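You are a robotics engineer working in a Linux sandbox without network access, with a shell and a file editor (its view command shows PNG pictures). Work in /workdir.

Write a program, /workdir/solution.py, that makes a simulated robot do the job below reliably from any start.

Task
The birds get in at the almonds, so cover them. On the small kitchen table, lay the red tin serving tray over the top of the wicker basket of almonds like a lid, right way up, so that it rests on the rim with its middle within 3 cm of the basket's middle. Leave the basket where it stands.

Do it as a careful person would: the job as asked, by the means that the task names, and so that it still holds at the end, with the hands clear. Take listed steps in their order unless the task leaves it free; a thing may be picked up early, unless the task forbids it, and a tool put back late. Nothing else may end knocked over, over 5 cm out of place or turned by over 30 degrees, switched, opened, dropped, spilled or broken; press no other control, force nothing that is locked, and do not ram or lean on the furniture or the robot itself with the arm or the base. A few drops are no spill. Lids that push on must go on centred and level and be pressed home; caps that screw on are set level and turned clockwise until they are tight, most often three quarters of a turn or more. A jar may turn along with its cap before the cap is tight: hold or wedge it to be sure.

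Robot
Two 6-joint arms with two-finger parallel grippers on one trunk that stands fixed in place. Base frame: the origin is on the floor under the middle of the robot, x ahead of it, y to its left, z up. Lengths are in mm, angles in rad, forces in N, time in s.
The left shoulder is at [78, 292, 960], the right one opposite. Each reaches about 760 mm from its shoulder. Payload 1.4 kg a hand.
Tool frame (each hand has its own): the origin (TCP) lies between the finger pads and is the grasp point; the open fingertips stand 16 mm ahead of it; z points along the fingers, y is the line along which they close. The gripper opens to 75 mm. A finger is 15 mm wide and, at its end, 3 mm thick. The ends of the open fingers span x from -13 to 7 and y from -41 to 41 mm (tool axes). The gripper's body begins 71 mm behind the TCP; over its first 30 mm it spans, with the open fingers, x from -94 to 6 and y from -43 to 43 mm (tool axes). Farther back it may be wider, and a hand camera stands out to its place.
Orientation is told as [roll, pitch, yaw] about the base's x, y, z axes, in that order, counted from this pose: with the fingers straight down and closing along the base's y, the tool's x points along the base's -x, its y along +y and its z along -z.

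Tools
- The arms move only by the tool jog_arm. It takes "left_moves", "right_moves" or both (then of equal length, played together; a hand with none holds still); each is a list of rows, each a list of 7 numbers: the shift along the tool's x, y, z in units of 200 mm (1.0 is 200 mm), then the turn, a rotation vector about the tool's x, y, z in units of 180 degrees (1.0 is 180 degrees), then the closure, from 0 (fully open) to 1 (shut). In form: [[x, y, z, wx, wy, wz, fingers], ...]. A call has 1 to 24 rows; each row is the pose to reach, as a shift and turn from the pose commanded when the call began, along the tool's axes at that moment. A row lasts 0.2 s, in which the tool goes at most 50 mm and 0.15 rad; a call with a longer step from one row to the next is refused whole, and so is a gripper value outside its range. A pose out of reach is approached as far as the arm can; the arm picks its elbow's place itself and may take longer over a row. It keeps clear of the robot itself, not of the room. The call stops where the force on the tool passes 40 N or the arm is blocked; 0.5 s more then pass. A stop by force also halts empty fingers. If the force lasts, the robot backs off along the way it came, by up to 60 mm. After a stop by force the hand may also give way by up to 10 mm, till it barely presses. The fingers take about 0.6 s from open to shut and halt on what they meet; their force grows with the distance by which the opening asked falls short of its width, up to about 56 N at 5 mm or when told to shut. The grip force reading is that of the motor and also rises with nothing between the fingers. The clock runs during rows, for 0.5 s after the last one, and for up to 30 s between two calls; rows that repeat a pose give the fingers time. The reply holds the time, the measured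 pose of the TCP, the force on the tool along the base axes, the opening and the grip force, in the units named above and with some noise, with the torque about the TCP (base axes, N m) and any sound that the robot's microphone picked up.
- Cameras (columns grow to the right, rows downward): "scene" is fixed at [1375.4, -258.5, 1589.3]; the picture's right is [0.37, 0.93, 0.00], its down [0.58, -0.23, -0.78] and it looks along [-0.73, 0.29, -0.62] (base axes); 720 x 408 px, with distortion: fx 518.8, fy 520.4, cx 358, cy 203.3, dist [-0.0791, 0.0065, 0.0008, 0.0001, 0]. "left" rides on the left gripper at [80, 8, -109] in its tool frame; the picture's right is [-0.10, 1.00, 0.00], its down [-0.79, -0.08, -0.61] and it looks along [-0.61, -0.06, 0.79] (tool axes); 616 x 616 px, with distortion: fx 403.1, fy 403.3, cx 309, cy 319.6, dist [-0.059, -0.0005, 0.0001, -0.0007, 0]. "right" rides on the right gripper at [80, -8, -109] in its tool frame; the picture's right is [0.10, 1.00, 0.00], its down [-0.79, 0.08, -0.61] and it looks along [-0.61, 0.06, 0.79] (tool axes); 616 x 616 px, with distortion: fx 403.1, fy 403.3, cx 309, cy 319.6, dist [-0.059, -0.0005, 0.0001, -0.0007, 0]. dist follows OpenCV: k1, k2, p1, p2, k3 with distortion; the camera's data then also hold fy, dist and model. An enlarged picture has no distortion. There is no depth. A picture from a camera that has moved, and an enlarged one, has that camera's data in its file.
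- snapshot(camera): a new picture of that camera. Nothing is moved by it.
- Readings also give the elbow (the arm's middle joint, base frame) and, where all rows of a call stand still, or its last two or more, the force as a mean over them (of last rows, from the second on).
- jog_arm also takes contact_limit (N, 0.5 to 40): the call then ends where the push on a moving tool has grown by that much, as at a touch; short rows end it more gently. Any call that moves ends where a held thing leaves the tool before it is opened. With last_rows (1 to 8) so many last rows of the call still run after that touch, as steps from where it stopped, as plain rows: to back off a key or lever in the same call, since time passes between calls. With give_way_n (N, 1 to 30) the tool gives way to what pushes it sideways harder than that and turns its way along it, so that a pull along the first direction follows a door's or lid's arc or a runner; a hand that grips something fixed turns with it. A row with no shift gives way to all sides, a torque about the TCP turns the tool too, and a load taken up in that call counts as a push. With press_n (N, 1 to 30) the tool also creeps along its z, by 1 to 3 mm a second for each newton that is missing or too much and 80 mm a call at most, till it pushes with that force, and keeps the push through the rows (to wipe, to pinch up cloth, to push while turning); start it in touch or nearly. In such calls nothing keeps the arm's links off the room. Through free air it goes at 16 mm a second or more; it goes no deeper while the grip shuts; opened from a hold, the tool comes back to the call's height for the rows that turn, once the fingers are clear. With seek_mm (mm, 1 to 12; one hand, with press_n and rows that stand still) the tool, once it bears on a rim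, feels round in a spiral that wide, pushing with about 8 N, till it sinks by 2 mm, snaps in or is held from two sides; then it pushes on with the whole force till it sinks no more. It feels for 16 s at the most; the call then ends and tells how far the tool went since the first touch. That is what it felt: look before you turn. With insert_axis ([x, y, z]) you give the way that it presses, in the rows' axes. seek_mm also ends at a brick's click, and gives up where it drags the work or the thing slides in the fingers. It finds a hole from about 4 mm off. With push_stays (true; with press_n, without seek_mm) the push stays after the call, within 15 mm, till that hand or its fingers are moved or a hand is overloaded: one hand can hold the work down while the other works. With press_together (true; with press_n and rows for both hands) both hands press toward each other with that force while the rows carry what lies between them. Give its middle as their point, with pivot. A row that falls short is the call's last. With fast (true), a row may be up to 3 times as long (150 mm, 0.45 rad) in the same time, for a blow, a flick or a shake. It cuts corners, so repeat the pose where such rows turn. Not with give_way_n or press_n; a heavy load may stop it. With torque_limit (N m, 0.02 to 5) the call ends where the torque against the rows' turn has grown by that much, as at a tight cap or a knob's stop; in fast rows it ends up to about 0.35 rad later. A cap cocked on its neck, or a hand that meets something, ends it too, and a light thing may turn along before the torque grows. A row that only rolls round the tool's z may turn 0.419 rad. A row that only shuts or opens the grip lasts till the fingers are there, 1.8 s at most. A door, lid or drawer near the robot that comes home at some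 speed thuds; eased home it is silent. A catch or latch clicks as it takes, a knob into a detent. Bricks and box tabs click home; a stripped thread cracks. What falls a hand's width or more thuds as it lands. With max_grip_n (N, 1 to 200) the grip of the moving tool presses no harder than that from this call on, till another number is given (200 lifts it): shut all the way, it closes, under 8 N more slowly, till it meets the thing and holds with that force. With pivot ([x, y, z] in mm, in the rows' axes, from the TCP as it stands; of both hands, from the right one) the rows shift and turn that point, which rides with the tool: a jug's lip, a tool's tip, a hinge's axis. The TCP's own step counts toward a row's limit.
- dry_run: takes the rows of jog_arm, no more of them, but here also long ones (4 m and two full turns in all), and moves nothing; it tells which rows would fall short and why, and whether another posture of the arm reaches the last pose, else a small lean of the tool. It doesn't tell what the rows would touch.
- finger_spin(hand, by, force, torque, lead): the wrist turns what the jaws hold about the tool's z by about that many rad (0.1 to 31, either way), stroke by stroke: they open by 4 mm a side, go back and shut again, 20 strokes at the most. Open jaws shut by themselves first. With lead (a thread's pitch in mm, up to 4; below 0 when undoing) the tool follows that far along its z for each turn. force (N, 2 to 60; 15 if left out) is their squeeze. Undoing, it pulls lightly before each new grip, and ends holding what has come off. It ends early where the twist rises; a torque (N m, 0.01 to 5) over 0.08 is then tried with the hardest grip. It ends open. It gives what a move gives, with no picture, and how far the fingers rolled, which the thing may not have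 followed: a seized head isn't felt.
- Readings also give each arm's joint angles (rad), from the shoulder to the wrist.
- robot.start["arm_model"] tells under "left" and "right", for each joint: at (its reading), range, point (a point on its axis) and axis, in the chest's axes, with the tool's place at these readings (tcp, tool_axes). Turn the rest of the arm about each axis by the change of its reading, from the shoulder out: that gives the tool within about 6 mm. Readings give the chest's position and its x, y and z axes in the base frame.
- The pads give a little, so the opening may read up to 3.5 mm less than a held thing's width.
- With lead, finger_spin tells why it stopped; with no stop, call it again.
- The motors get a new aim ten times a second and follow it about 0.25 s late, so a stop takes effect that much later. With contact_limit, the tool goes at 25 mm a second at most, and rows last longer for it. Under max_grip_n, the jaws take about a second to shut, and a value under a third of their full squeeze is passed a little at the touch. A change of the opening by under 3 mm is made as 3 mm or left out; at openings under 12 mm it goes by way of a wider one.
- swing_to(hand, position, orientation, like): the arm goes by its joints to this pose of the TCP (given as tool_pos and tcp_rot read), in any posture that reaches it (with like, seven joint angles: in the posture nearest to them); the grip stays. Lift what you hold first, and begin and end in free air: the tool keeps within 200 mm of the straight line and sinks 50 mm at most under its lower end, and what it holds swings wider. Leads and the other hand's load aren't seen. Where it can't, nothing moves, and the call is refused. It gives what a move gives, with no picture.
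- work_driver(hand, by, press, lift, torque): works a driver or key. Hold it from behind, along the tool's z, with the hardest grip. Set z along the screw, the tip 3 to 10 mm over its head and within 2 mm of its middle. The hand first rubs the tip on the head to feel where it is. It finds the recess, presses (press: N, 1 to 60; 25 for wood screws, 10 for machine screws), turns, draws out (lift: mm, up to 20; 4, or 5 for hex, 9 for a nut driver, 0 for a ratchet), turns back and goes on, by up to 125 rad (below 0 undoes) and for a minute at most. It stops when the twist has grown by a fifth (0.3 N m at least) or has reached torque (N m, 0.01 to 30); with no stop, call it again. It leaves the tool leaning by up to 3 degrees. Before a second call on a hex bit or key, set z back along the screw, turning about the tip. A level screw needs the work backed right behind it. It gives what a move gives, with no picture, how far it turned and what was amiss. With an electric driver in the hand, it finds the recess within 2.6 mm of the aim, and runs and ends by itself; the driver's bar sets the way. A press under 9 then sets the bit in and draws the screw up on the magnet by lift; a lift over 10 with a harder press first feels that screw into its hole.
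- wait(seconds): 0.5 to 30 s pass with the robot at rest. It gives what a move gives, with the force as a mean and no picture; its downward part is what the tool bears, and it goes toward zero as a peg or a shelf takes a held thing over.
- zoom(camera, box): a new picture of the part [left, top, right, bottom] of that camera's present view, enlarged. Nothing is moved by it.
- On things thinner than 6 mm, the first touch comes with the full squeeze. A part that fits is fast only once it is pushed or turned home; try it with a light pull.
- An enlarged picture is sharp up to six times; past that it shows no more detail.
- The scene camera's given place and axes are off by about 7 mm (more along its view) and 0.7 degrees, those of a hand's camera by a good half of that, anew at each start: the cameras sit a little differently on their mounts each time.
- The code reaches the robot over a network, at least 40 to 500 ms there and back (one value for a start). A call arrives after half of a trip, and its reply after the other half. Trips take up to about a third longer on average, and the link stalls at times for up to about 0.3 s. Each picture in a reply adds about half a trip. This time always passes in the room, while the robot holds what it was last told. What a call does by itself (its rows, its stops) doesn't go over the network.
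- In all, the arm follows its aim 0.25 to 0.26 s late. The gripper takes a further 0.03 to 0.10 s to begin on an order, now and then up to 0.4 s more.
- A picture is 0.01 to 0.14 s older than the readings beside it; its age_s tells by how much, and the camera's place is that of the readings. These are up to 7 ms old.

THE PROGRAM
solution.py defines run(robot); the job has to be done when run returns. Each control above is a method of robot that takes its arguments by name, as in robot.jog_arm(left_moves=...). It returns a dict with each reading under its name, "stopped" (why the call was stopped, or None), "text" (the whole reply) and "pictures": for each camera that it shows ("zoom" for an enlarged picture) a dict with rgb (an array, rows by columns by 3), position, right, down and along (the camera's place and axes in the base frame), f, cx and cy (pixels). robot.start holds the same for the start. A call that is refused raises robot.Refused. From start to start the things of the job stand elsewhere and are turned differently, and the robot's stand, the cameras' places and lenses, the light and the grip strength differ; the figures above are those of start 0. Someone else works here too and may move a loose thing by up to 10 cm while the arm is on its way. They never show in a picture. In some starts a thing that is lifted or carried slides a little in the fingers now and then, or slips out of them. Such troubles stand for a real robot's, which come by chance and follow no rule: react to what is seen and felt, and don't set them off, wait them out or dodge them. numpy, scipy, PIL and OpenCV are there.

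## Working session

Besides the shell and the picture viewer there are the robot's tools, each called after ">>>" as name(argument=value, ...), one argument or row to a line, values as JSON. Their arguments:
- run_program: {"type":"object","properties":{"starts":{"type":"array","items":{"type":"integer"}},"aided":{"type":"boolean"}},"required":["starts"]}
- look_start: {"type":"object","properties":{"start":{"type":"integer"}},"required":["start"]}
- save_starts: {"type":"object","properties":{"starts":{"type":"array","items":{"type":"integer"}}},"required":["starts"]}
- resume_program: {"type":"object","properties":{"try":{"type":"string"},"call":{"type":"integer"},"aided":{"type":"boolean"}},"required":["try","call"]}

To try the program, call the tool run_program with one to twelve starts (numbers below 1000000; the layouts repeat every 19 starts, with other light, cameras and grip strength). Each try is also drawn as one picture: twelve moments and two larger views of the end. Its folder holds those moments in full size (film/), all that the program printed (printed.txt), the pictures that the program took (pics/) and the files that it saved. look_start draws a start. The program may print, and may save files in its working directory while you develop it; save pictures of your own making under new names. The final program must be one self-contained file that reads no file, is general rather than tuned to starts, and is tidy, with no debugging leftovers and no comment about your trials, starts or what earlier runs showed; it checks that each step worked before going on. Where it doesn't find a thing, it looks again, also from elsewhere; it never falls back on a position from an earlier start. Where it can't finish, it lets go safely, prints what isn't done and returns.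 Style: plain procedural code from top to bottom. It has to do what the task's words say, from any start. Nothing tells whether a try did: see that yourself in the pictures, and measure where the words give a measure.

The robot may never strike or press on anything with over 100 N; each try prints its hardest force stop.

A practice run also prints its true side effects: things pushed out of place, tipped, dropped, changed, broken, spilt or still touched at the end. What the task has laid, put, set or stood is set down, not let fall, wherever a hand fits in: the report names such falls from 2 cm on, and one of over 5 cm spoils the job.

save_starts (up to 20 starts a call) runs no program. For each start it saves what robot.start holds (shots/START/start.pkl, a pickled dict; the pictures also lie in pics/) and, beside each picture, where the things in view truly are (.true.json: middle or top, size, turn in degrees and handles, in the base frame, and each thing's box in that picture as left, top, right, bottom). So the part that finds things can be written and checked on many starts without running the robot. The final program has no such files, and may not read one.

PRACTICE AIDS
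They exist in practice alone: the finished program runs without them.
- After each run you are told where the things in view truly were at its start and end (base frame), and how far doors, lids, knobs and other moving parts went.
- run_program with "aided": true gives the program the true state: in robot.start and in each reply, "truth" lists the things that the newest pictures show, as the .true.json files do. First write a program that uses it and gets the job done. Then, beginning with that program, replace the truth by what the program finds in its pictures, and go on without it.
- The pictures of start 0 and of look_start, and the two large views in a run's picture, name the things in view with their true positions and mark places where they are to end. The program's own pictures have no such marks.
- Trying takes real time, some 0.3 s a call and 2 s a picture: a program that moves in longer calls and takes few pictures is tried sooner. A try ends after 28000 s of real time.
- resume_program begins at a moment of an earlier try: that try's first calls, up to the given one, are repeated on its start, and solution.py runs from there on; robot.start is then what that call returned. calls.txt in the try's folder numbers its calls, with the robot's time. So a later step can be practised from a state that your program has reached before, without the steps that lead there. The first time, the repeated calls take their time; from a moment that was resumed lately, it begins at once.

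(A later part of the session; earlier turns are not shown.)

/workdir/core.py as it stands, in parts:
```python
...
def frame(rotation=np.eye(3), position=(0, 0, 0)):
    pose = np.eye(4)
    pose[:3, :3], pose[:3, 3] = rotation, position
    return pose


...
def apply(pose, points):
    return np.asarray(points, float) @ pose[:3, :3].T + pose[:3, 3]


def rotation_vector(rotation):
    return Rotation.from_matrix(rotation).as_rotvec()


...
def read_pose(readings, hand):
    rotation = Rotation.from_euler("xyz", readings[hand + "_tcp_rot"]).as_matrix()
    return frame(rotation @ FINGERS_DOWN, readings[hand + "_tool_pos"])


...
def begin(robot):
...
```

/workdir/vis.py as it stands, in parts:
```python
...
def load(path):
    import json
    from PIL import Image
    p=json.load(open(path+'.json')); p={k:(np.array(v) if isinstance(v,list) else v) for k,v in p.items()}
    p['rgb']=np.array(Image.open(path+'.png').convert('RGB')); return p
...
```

>>> run_program(
  starts=[6,7],
  aided=true,
)

```text
start 6: the program ran to its end; ended at 84 s after 65 calls; force stops 0; side effects: serving tray lies in almond basket, not on its rim; fridge door is still touched; picture: runs/008_start6/film.png
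truly, at the start (base frame, mm): tin serving tray middle [682.0, 109.0, 771.0], turned 135.0 degrees; almond basket middle [502.0, 276.0, 775.0], turned 45.0 degrees; unshelled almond middle [442.0, 267.0, 775.0], turned 45.0 degrees; unshelled almond middle [479.0, 301.0, 775.0], turned 49.0 degrees; unshelled almond middle [470.0, 241.0, 775.0], turned 43.0 degrees; unshelled almond middle [511.0, 337.0, 775.0], turned 37.0 degrees; unshelled almond middle [501.0, 277.0, 775.0], turned 35.0 degrees; unshelled almond middle [534.0, 310.0, 775.0], turned 37.0 degrees; unshelled almond middle [493.0, 218.0, 775.0], turned 49.0 degrees; unshelled almond middle [528.0, 253.0, 775.0], turned 49.0 degrees; unshelled almond middle [560.0, 283.0, 775.0], turned 54.0 degrees; yellow purse middle [682.0, 399.0, 868.0], turned 100.0 degrees
truly, at the end (base frame, mm): tin serving tray middle [682.0, 109.0, 771.0], turned 135.0 degrees; almond basket middle [502.0, 276.0, 775.0], turned 45.0 degrees; unshelled almond middle [470.0, 241.0, 775.0], turned 43.0 degrees; unshelled almond middle [493.0, 218.0, 775.0], turned 49.0 degrees; unshelled almond middle [442.0, 267.0, 775.0], turned 45.0 degrees; unshelled almond middle [501.0, 277.0, 775.0], turned 35.0 degrees; unshelled almond middle [528.0, 253.0, 775.0], turned 49.0 degrees; unshelled almond middle [479.0, 301.0, 775.0], turned 49.0 degrees; unshelled almond middle [560.0, 283.0, 775.0], turned 54.0 degrees; unshelled almond middle [534.0, 310.0, 775.0], turned 37.0 degrees; unshelled almond middle [511.0, 337.0, 775.0], turned 37.0 degrees; yellow purse middle [682.0, 399.0, 868.0], turned 100.0 degrees; fridge door middle [289.0, -473.0, 727.0], turned to -0.0 degrees (shut 0.0, open 105.0)
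truly, parts that move: fridge door turns from 0 (shut) to 105 (open) degrees: -0 at the start, -0 to -0 on the way, -0 at the end
t: 2.2
left_tool_pos: [355.0, 342.7, 947.0]
left_tcp_rot: [0.003, 0.014, -0.009]
left_contact_force: [-0.5, 0.4, -0.7]
left_ft_torque: [-0.04, -0.02, 0.01]
left_opening: 74.9
left_grasp_force: 0.0
left_joint angles: [-0.122, 0.283, 0.0, 1.634, 1.237, 1.576, -0.131]
left_elbow: [153.0, 310.9, 1212.9]
right_tool_pos: [301.9, -246.8, 999.6]
right_tcp_rot: [0.002, -0.007, 0.007]
right_contact_force: [1.4, 2.3, 2.6]
right_ft_torque: [-0.25, -0.1, -0.03]
right_opening: 74.9
right_grasp_force: 0.1
right_joint angles: [0.185, 0.066, 0.0, 1.679, 1.389, 1.571, 0.178]
right_elbow: [96.8, -292.9, 1223.0]
right joints allow a turn about the tool's z of: [1.92, -2.269]
chest position: [0.1, 0.1, 959.9]
chest axes: [[1.0, 0.0, 0.0], [0.0, 1.0, -0.0001], [0.0, 0.0001, 1.0]]
every row is in reach

start 7: the program ran to its end; ended at 91 s after 65 calls; force stops 0; side effects: serving tray lies in almond basket, not on its rim; fridge door is still touched; picture: runs/008_start7/film.png
truly, at the start (base frame, mm): tin serving tray middle [650.0, -28.0, 771.0], turned 135.0 degrees; almond basket middle [467.0, 240.0, 775.0], turned 45.0 degrees; unshelled almond middle [406.0, 232.0, 775.0], turned 45.0 degrees; unshelled almond middle [434.0, 205.0, 775.0], turned 43.0 degrees; unshelled almond middle [458.0, 183.0, 775.0], turned 49.0 degrees; unshelled almond middle [444.0, 266.0, 775.0], turned 49.0 degrees; unshelled almond middle [466.0, 242.0, 775.0], turned 35.0 degrees; unshelled almond middle [492.0, 218.0, 775.0], turned 49.0 degrees; unshelled almond middle [475.0, 301.0, 775.0], turned 37.0 degrees; unshelled almond middle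 [499.0, 274.0, 775.0], turned 37.0 degrees; unshelled almond middle [524.0, 248.0, 775.0], turned 54.0 degrees; yellow purse middle [647.0, 364.0, 868.0], turned 100.0 degrees
truly, at the end (base frame, mm): tin serving tray middle [650.0, -28.0, 771.0], turned 135.0 degrees; almond basket middle [467.0, 240.0, 775.0], turned 45.0 degrees; unshelled almond middle [434.0, 205.0, 775.0], turned 43.0 degrees; unshelled almond middle [458.0, 183.0, 775.0], turned 49.0 degrees; unshelled almond middle [406.0, 232.0, 775.0], turned 45.0 degrees; unshelled almond middle [466.0, 242.0, 775.0], turned 35.0 degrees; unshelled almond middle [492.0, 218.0, 775.0], turned 49.0 degrees; unshelled almond middle [444.0, 266.0, 775.0], turned 49.0 degrees; unshelled almond middle [524.0, 248.0, 775.0], turned 54.0 degrees; unshelled almond middle [499.0, 274.0, 775.0], turned 37.0 degrees; unshelled almond middle [475.0, 301.0, 775.0], turned 37.0 degrees; yellow purse middle [647.0, 364.0, 868.0], turned 100.0 degrees; fridge door middle [254.0, -508.0, 727.0], turned to -0.0 degrees (shut 0.0, open 105.0)
truly, parts that move: fridge door turns from 0 (shut) to 105 (open) degrees: -0 at the start, -0 to -0 on the way, -0 at the end
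t: 2.1
left_tool_pos: [343.0, 193.4, 971.7]
left_tcp_rot: [-0.009, -0.005, -0.002]
left_contact_force: [1.3, 0.1, 0.7]
left_ft_torque: [0.02, 0.02, 0.04]
left_opening: 75.0
left_grasp_force: 0.1
left_joint angles: [0.311, 0.269, 0.0, 1.55, 1.314, 1.564, 0.311]
left_elbow: [146.2, 272.0, 1213.9]
right_tool_pos: [298.6, -201.4, 990.8]
right_tcp_rot: [0.176, 0.018, 0.152]
right_contact_force: [1.4, 20.6, -2.3]
right_ft_torque: [-0.91, 0.1, 1.56]
right_opening: 73.4
right_grasp_force: 0.1
right_joint angles: [0.26, 0.103, 0.0, 1.688, 1.349, 1.395, 0.11]
right_elbow: [105.1, -288.0, 1222.9]
right joints allow a turn about the tool's z of: [1.92, -2.269]
chest position: [0.0, 0.7, 959.9]
chest axes: [[1.0, 0.0, 0.0001], [0.0, 1.0, -0.0006], [-0.0001, 0.0006, 1.0]]
every row is in reach
```

View /workdir/runs/008_start7/film.png

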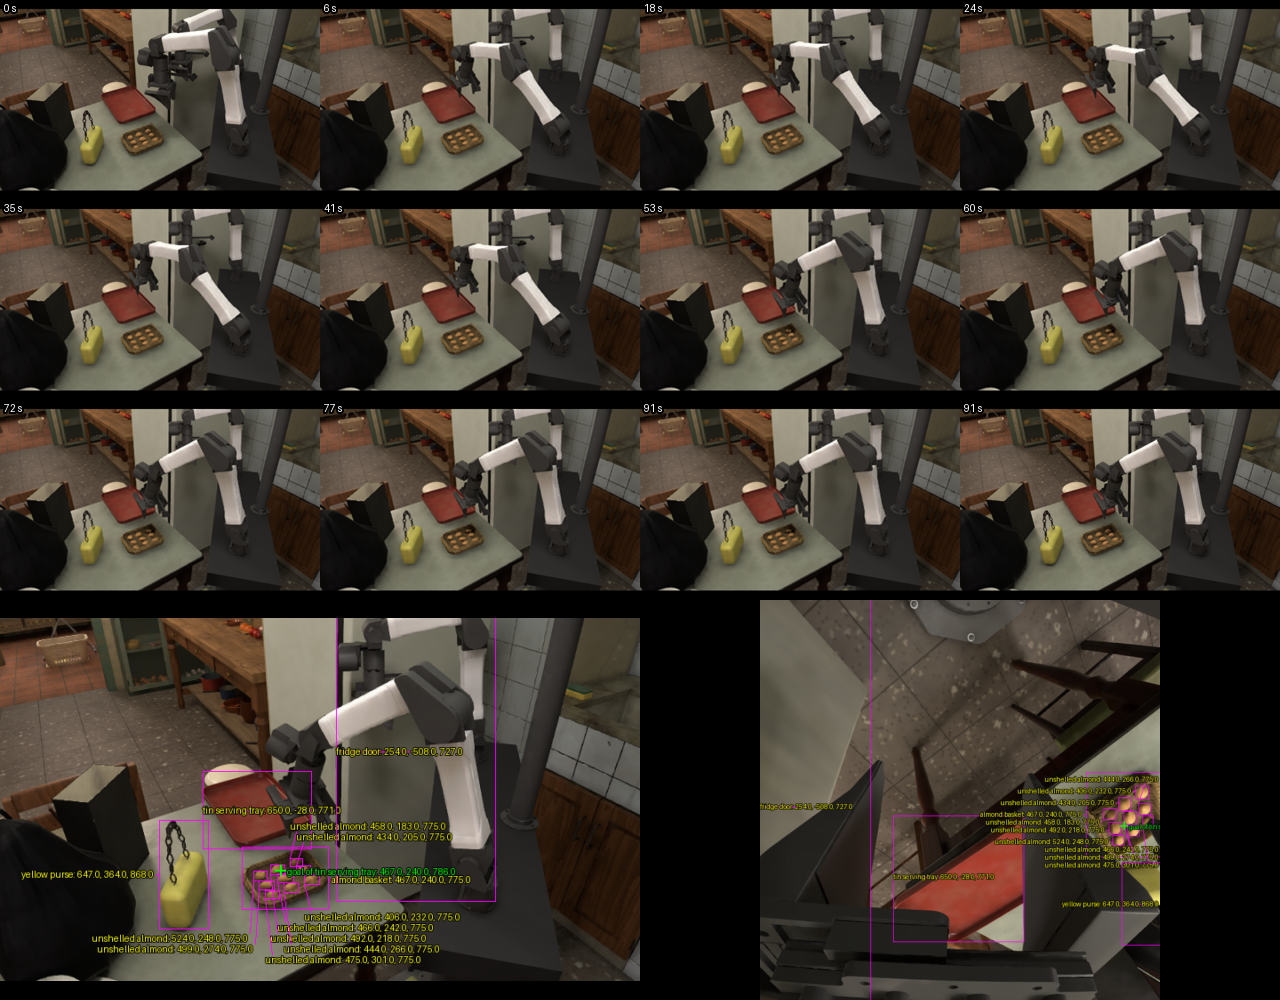

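```bash
cd /workdir && python -c "
import json,pickle,glob,numpy as np
for i in range(19):
    s=pickle.load(open(f'shots/{i}/start.pkl','rb'))
    out=[]
    for f in glob.glob(f'shots/{i}/pics/*.true.json'):
        for t in json.load(open(f))['things']:
            if 'fridge' in t['name']: out.append({k:v for k,v in t.items() if k not in('box',)})
    print(i,s['right_tool_pos'],s['left_tool_pos'],out[:1])
" | cut -c1-420
```

```text
0 [266.9, -52.2, 973.2] [283.4, 178.3, 992.5] []
1 [299.9, -386.3, 1020.0] [267.8, -43.5, 972.2] []
2 [257.5, -87.2, 1004.4] [363.4, 254.2, 945.9] []
3 [268.7, -46.0, 948.0] [280.9, 177.2, 1010.3] []
4 [268.6, -52.6, 1003.8] [325.3, 222.9, 946.4] []
5 [319.8, -93.2, 967.1] [333.3, 212.9, 969.4] []
6 [269.6, -49.0, 988.3] [355.0, 342.8, 947.1] []
7 [317.2, -102.1, 947.5] [342.9, 193.3, 971.7] []
8 [324.0, -79.3, 947.9] [312.7, 239.2, 987.1] []
9 [324.9, -72.1, 947.0] [314.9, 234.9, 1025.0] []
10 [325.6, -71.4, 947.9] [318.4, 272.5, 984.5] []
11 [270.7, -28.8, 947.5] [320.2, 231.2, 990.2] []
12 [269.9, -45.9, 946.6] [304.4, 251.5, 1020.3] []
13 [326.0, -67.2, 947.3] [337.2, 254.0, 985.1] []
14 [269.4, -37.5, 947.2] [298.5, 260.1, 1008.7] []
15 [265.6, -54.5, 946.6] [310.2, 245.5, 1002.1] []
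16 [267.5, -49.1, 947.1] [315.6, 235.7, 1021.9] []
17 [323.8, -79.3, 947.3] [332.4, 271.9, 972.7] []
18 [271.6, -21.3, 947.4] [308.9, 244.7, 1024.7] []
```

```bash
cd /workdir && cat > t10.py <<'EOF'
from core import *
import pickle,sys
np.set_printoptions(precision=2,suppress=True,linewidth=220)
def jac(job,hand,q):
    arm=job.arms[hand]; change=q-arm.at
    spins=Rotation.from_rotvec(arm.axes*change[:,None]).as_matrix(); link,axes,points=job.chest.copy(),[],[]
    for axis,point,spin in zip(arm.axes,arm.points,spins):
        axes.append(link[:3,:3]@axis); points.append(apply(link,point)); link=link@frame(spin,point-spin@point)
    tool=link@arm.tool
    return tool,np.c_[np.cross(axes,tool[:3,3]-np.array(points)),np.array(axes)].T
if __name__=='__main__':
  for run in sys.argv[1:]:
    log,start=pickle.load(open(f'runs/{run}/log.pkl','rb'))
    start['pictures']=pickle.load(open('shots/0/start.pkl','rb'))['pictures']
    job=begin(SimpleNamespace(start=start)); hand='left'
    C=read_pose(start,hand); qp=None
    for h,rows,r in log:
        if h!=hand: continue
        row=np.array(rows[-1]); C=C@frame(Rotation.from_rotvec(row[3:6]*np.pi).as_matrix(),row[:3]*200)
        M=read_pose(r,hand); q=np.delete(r[hand+'_joint angles'],2); tool,J=jac(job,hand,q)
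        e=np.r_[C[:3,3]-M[:3,3],rotation_vector(C[:3,:3]@M[:3,:3].T)]
        dq=np.linalg.solve(J,e); W=np.r_[np.array(r[hand+'_contact_force'])/1000,r[hand+'_ft_torque']]
        print('e',e[:3].round(1),'c-q',np.degrees(dq),'dq',np.degrees(q-(q if qp is None else qp)).round(1),'tau',J.T@W); qp=q
EOF
python t10.py 008_start6
```

```text
e [-0.  -1.1 -6.2] c-q [-0.    0.53  0.38 -0.59 -0.48 -0.57] dq [0. 0. 0. 0. 0. 0.] tau [-0.03  0.62  1.44  1.39  0.08  0.09]
e [-1.2  1.   5.5] c-q [-0.13 -0.98  0.59  0.05 -0.35 -0.01] dq [-0.1 -2.2  4.9  0.  -0.2  0. ] tau [-0.74 -1.65 -3.58 -3.19  0.24 -0.2 ]
e [ 0.1 -0.3 -4. ] c-q [-0.11  0.42  0.09 -0.24 -0.39  0.12] dq [ -0.5   4.4 -10.    3.4  -1.4   0.1] tau [ 0.15 -0.03  0.42  0.58 -0.01  0.05]
e [ 0.2 -0.  -0.1] c-q [-0.14 -0.47  0.99 -0.84 -0.55 -0.45] dq [-0.2 -0.8  4.8 -4.9 -0.4 -1.6] tau [ 0.51 -0.59 -0.92 -0.75 -0.14  0.07]
e [-0.1  0.4  5.2] c-q [-0.16 -0.63  0.05  0.16 -0.39  0.02] dq [-0.8 -5.7  8.  -2.5  0.  -0.2] tau [ 0.28 -0.97 -2.01 -1.72 -0.1  -0.04]
e [-1.3 -4.   6.6] c-q [ 0.28 -0.93  0.44 -0.51 -0.41  0.41] dq [  0.3  -4.4  11.7 -12.3  -1.5   0.9] tau [-0.36  0.14 -0.78 -0.86  0.16 -0.13]
e [ 2.4 -2.1 11.1] c-q [ 0.16 -1.26  0.25 -0.6   0.22 -0.31] dq [  0.7  20.1 -39.3  27.1   7.3  -2.9] tau [ 0.2  -1.26 -2.53 -2.92 -0.11 -0.12]
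e [ 2.1 -3.3  7.4] c-q [ 0.12  0.11 -1.68  0.88 -0.16  0.13] dq [  2.2 -13.5  29.5 -21.2  -2.3   4.5] tau [-0.01  1.82  3.1   2.36  0.06  0.04]
e [1.4 1.2 3.9] c-q [-0.24  0.04 -0.94  0.84 -0.26 -0.43] dq [-1.1  0.1 -2.   3.3 -0.8 -1.4] tau [-0.15  2.32  3.33  2.39  0.04  0.11]
e [-0.1  1.  -2.2] c-q [-0.14  0.73 -0.95  0.87 -0.1   0.28] dq [-0.6  0.7 -3.6  6.4 -0.7  0.2] tau [ 0.66  0.69  1.75  1.63 -0.22  0.1 ]
e [ 0.5  0.1 -3.5] c-q [ 0.08  0.41 -0.02 -0.17  0.45  0.22] dq [ 2.6  2.5 -4.6 -1.1  3.8  2.5] tau [ 0.03  0.86  1.62  1.47 -0.01  0.  ]
e [ 1.  -0.5  7.4] c-q [-0.18 -0.56 -0.53  0.46 -0.6  -0.24] dq [-2.  -3.5  8.7 -2.3 -4.6 -4.1] tau [-0.03 -0.74 -2.11 -1.96  0.07 -0.11]
e [ 0.5 -0.4 -3.3] c-q [-0.08  1.13 -1.44  0.94 -0.35 -0.22] dq [-2.3  3.1 -8.5  5.7 -1.9 -3.4] tau [ 0.41  1.13  1.91  1.65 -0.08  0.16]
e [-1.9 -1.8 -2.9] c-q [ 0.22  0.14  0.34 -0.2  -0.06  0.3 ] dq [ 0.6  4.5 -4.5 -1.4 -0.1  5.2] tau [-0.17 -1.23 -1.04 -0.54  0.04 -0.04]
e [ 1.5 -2.4 10.9] c-q [ 0.15 -0.8  -0.71  0.37  0.13  0.14] dq [ 3.  -1.4  4.7 -3.7  4.1  2.7] tau [-0.02  1.03  0.65  0.15  0.   -0.06]
e [0.3 0.7 7.6] c-q [-0.15 -0.98  0.23  0.09 -0.3  -0.25] dq [-1.6 -2.6  0.7  2.6 -1.5 -2.8] tau [-0.27 -0.9  -2.12 -2.01  0.09 -0.04]
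e [0.8 0.2 3.2] c-q [-0.15 -0.42  0.15 -0.14 -0.36 -0.27] dq [ 0.  -0.4  4.4 -4.1  0.  -0.1] tau [-0.16 -1.33 -2.33 -1.91  0.08 -0.04]
e [0.9 0.  7.3] c-q [-0.12 -0.75 -0.13  0.22 -0.29 -0.22] dq [-0.1  0.1 -0.3  0.3  0.   0. ] tau [0.1  0.83 0.77 0.41 0.04 0.05]
e [ 2.1 -0.7 10.2] c-q [-0.11 -0.73 -0.76  0.52 -0.23 -0.18] dq [ 0.   0.  -0.3  0.6  0.   0. ] tau [0.13 1.14 0.64 0.06 0.01 0.07]
e [ 1.9 -0.7 11.2] c-q [-0.1  -0.77 -0.92  0.72 -0.23 -0.17] dq [ 0.   0.1 -0.8  0.8  0.   0. ] tau [0.16 0.72 0.57 0.24 0.02 0.09]
e [0.6 0.  8.5] c-q [-0.11 -0.95 -0.01  0.19 -0.31 -0.2 ] dq [ 0.   0.2 -1.9  1.4  0.   0. ] tau [ 0.97  1.11  1.03  0.53 -0.26  0.1 ]
e [0.2 0.5 7.5] c-q [-0.13 -0.98  0.25  0.07 -0.29 -0.23] dq [ 0.   0.1 -1.3  1.1  0.   0. ] tau [ 0.03  0.82  0.28 -0.19  0.05  0.04]
e [0.8 0.4 9.5] c-q [-0.17 -1.07  0.    0.19 -0.38 -0.3 ] dq [ 0.   0.2 -0.8  0.9  0.   0. ] tau [ 0.15  0.81  0.71  0.35 -0.01  0.04]
e [ 1.1 -0.1 11.5] c-q [-0.11 -0.96 -0.64  0.63 -0.23 -0.18] dq [ 0.   0.  -0.5  0.6  0.   0. ] tau [ 0.1   0.87  0.37 -0.12  0.    0.05]
e [0.6 0.1 7.7] c-q [-0.12 -0.93  0.13  0.02 -0.31 -0.21] dq [ 0.  -0.2  0.5 -0.5  0.   0. ] tau [ 0.04 -0.87 -1.98 -1.88  0.   -0.07]
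e [0.9 0.1 6.2] c-q [-0.14 -0.86  0.35 -0.26 -0.32 -0.23] dq [ 0.  -0.1  0.6 -0.6  0.   0. ] tau [ 0.34 -1.27 -1.99 -1.63 -0.09 -0.06]
e [ 1.5 -0.4  6.3] c-q [-0.13 -0.68  0.   -0.15 -0.33 -0.21] dq [ 0.  -0.1  1.2 -0.9  0.   0. ] tau [ 0.16 -0.94 -1.67 -1.4   0.03 -0.02]
e [ 1.8 -0.6  5.8] c-q [-0.13 -0.57 -0.09 -0.17 -0.33 -0.21] dq [ 0.  -0.2  1.1 -0.9  0.   0. ] tau [-0.19 -0.42 -1.48 -1.49  0.05  0.  ]
e [ 1.2 -0.1  3.6] c-q [-0.12 -0.61  0.45 -0.52 -0.24 -0.12] dq [ 0.  -0.1  0.6 -0.8  0.   0. ] tau [ 0.09 -1.23 -1.82 -1.39  0.   -0.02]
e [ 0.9 -0.1  2.9] c-q [-0.11 -0.52  0.42 -0.45 -0.27 -0.12] dq [ 0.  -0.1  1.  -1.   0.   0. ] tau [-0.19 -0.84 -1.51 -1.25  0.1  -0.03]
e [0.5 0.2 2. ] c-q [-0.12 -0.43  0.42 -0.36 -0.29 -0.15] dq [ 0.   0.   0.8 -0.9  0.   0. ] tau [ 0.3  -1.39 -1.69 -1.12 -0.05  0.01]
e [-1.3  1.9  2.5] c-q [-0.34 -0.8   0.54 -0.02 -0.39 -0.43] dq [-14.5 -34.8  50.7 -13.8  -5.7 -13.4] tau [ 0.01 -0.69 -2.08 -1.42  0.02 -0.1 ]
e [1.5 3.1 0.4] c-q [-0.42  0.32 -0.6   0.63  0.07 -0.53] dq [-0.2  0.  -2.3  4.   0.3 -2.1] tau [ 0.2   0.52  0.47  0.08 -0.12  0.06]
e [-0.8  2.8 -5.2] c-q [-0.41  0.34  0.75 -0.78 -0.12 -0.12] dq [-0.7  0.5  6.  -7.5  0.6 -0.1] tau [-0.25 -0.36 -0.38 -0.09  0.09 -0.06]
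e [ 1.1 -2.   4.5] c-q [-0.04 -0.44 -0.31  0.12 -0.71 -0.27] dq [ 1.2  0.  -6.5  6.6 -2.  -0.4] tau [-0.44  0.83  0.95  0.36  0.25 -0.01]
e [-1.1 -0.3 -5.6] c-q [ 0.11  0.57  0.46 -0.58  0.07  0.1 ] dq [ 0.5  1.7  2.2 -4.9  1.5  6.1] tau [-0.43 -1.01 -1.77 -0.93  0.09 -0.16]
e [ 2.  -0.4  6.6] c-q [ 0.07 -0.44 -0.88  0.78  0.14 -0.45] dq [ 0.8 -1.9 -1.6  5.1  2.8 -4.6] tau [-0.17  0.73  0.51  0.01  0.04  0.05]
e [ 3.1 -1.4  0.3] c-q [-0.15  0.32 -0.36 -0.45 -0.43  0.31] dq [-0.3  0.1 -0.7 -0.4 -3.2  0.1] tau [ 0.23  0.27  1.04  0.79 -0.05  0.07]
e [ 1.4 -0.   2.9] c-q [-0.09 -0.44  0.03 -0.19 -0.19 -0.38] dq [-5.  -1.3  7.3 -6.4  0.2 -9.4] tau [-0.06 -0.25 -1.18 -0.82  0.03 -0.05]
e [ 1.  -2.6  5.9] c-q [ 0.02 -0.34 -0.81  0.72 -0.71  0.08] dq [ 2.6 -0.2 -3.6  4.9 -3.8  8.5] tau [-0.12  0.64  0.57  0.12  0.15 -0.09]
e [-0.8 -0.1 -0.1] c-q [ 0.12 -0.21  0.3  -0.18  0.17  0.11] dq [ 1.2 -0.1  3.1 -3.9  2.1  1.8] tau [-0.67 -0.59 -2.04 -1.36  0.21 -0.15]
e [ 2.8  2.3 -0.2] c-q [-0.38  0.49 -0.62  0.24  0.02 -0.27] dq [-0.6  1.7 -4.4  0.2  0.5 -3.2] tau [-0.05  0.09  0.36  0.27 -0.04  0.07]
e [-0.6  0.7 -0.4] c-q [-0.02  0.05 -0.02  0.18  0.18  0.21] dq [ 0.1  0.1  2.6 -1.3  1.5  1.5] tau [ 0.12 -0.41 -0.94 -0.57 -0.09 -0.1 ]
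e [ 1.  -1.1  7.2] c-q [ 0.1  -0.52 -0.94  0.99 -0.02  0.03] dq [ 2.1 -4.4 -0.7  5.7  1.1  0.1] tau [-0.22  0.76  0.51  0.    0.11 -0.03]
e [ 0.8  0.2 -1.7] c-q [-0.18  0.26  0.1  -0.33 -0.37 -0.34] dq [-5.1  2.9 -0.4 -1.1 -7.2 -5.3] tau [ 0.17  0.04  0.43  0.42 -0.07  0.1 ]
e [3.6 1.6 1.3] c-q [-0.23  0.42 -0.84  0.25  0.29  0.16] dq [-1.2  0.1 -0.7  0.1  2.5  4.1] tau [ 0.29  0.65  1.34  0.82 -0.08  0.08]
e [ 0.4 -0.8 -0.9] c-q [ 0.12  0.09  0.12 -0.33  0.06  0.01] dq [ 4.1 -0.1  0.1 -0.7  2.6  2.4] tau [-0.21 -0.52 -0.42 -0.05  0.01 -0.03]
e [-0.8 -1.  -3.9] c-q [ 0.18  0.54  0.12 -0.23  0.01 -0.  ] dq [ 0.   1.   3.  -4.6  0.   0. ] tau [ 0.52 -0.3  -0.07  0.14 -0.29  0.06]
e [-0.4 -1.2  0.2] c-q [ 0.2   0.15 -0.31  0.38  0.04  0.06] dq [0.  0.  0.  0.2 0.  0. ] tau [ 0.2   0.72  1.52  0.89 -0.06  0.04]
e [ 2.1 -1.4  4.1] c-q [ 0.11 -0.09 -0.8   0.55 -0.02 -0.01] dq [ 0.   0.  -0.2  0.8  0.   0. ] tau [ 0.06  0.91  1.1   0.43 -0.03 -0.  ]
e [ 1.6 -1.4  5.1] c-q [ 0.15 -0.38 -0.63  0.49  0.05  0.06] dq [ 0.   0.  -0.7  0.8  0.   0. ] tau [-0.    0.8   0.75  0.16 -0.01 -0.  ]
e [ 1.7 -1.3  7.2] c-q [ 0.14 -0.67 -0.7   0.65  0.07  0.09] dq [ 0.   0.  -0.5  0.8  0.   0. ] tau [-0.29  0.49  0.29 -0.06  0.1  -0.06]
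e [ 2.2 -1.7  7.9] c-q [ 0.19 -0.7  -0.8   0.64  0.09  0.07] dq [ 0.  -0.3 -0.5  0.8  0.   0. ] tau [-0.37  0.69  0.64  0.13  0.18 -0.06]
e [ 2.3 -1.1  7.1] c-q [ 0.08 -0.52 -0.87  0.69  0.05  0.04] dq [ 0.1 -0.4 -0.5  0.9  0.   0. ] tau [-0.35  1.36  1.61  0.59  0.22 -0.05]
e [ 1.9 -1.5  6.8] c-q [ 0.15 -0.52 -0.79  0.62  0.03 -0.  ] dq [-0.1 -0.2 -0.8  1.   0.   0. ] tau [ 0.21  0.63  0.5   0.04 -0.09  0.02]
e [ 1.6 -1.2  2.8] c-q [ 0.15 -0.27 -0.18 -0.16  0.12  0.09] dq [ 0.   0.   0.  -0.1  0.   0. ] tau [-0.06  0.16 -0.29 -0.32 -0.   -0.08]
e [-1.2  0.1 -1.4] c-q [ 0.06 -0.09  0.44 -0.27  0.08  0.07] dq [ 0.1  0.   0.1 -0.8  0.   0. ] tau [-0.08 -0.89 -1.34 -0.63  0.02 -0.11]
e [-0.9  0.1 -3.1] c-q [ 0.05  0.29  0.28 -0.22  0.05 -0.05] dq [ 0.   0.   0.6 -0.8  0.   0. ] tau [-0.34 -0.72 -1.22 -0.59  0.12 -0.07]
e [-0.8  0.1 -4.6] c-q [ 0.08  0.54  0.27 -0.32  0.16  0.1 ] dq [ 0.   0.   0.6 -0.9  0.   0. ] tau [-0.46 -0.74 -0.8  -0.28  0.13 -0.12]
e [-0.8  0.  -6.2] c-q [ 0.04  0.71  0.42 -0.59  0.04  0.06] dq [ 0.   0.1  0.5 -0.6  0.   0. ] tau [-0.37 -0.72 -0.86 -0.31  0.1  -0.04]
e [-0.5  0.1 -5. ] c-q [ 0.    0.61  0.3  -0.46 -0.02 -0.06] dq [ 0.   0.4  0.6 -1.   0.   0. ] tau [-0.31 -0.45 -0.31  0.01  0.1  -0.05]
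e [-1.   0.1 -4.6] c-q [ 0.03  0.49  0.36 -0.41 -0.01 -0.04] dq [ 0.   0.4  0.5 -0.8  0.   0. ] tau [ 0.17 -0.62 -0.53 -0.09 -0.11 -0.04]
e [-0.8  0.1 -4.4] c-q [ 0.02  0.52  0.28 -0.35 -0.01 -0.05] dq [0.  0.  0.1 0.  0.  0. ] tau [-0.09 -0.35 -0.39 -0.11 -0.   -0.01]
```

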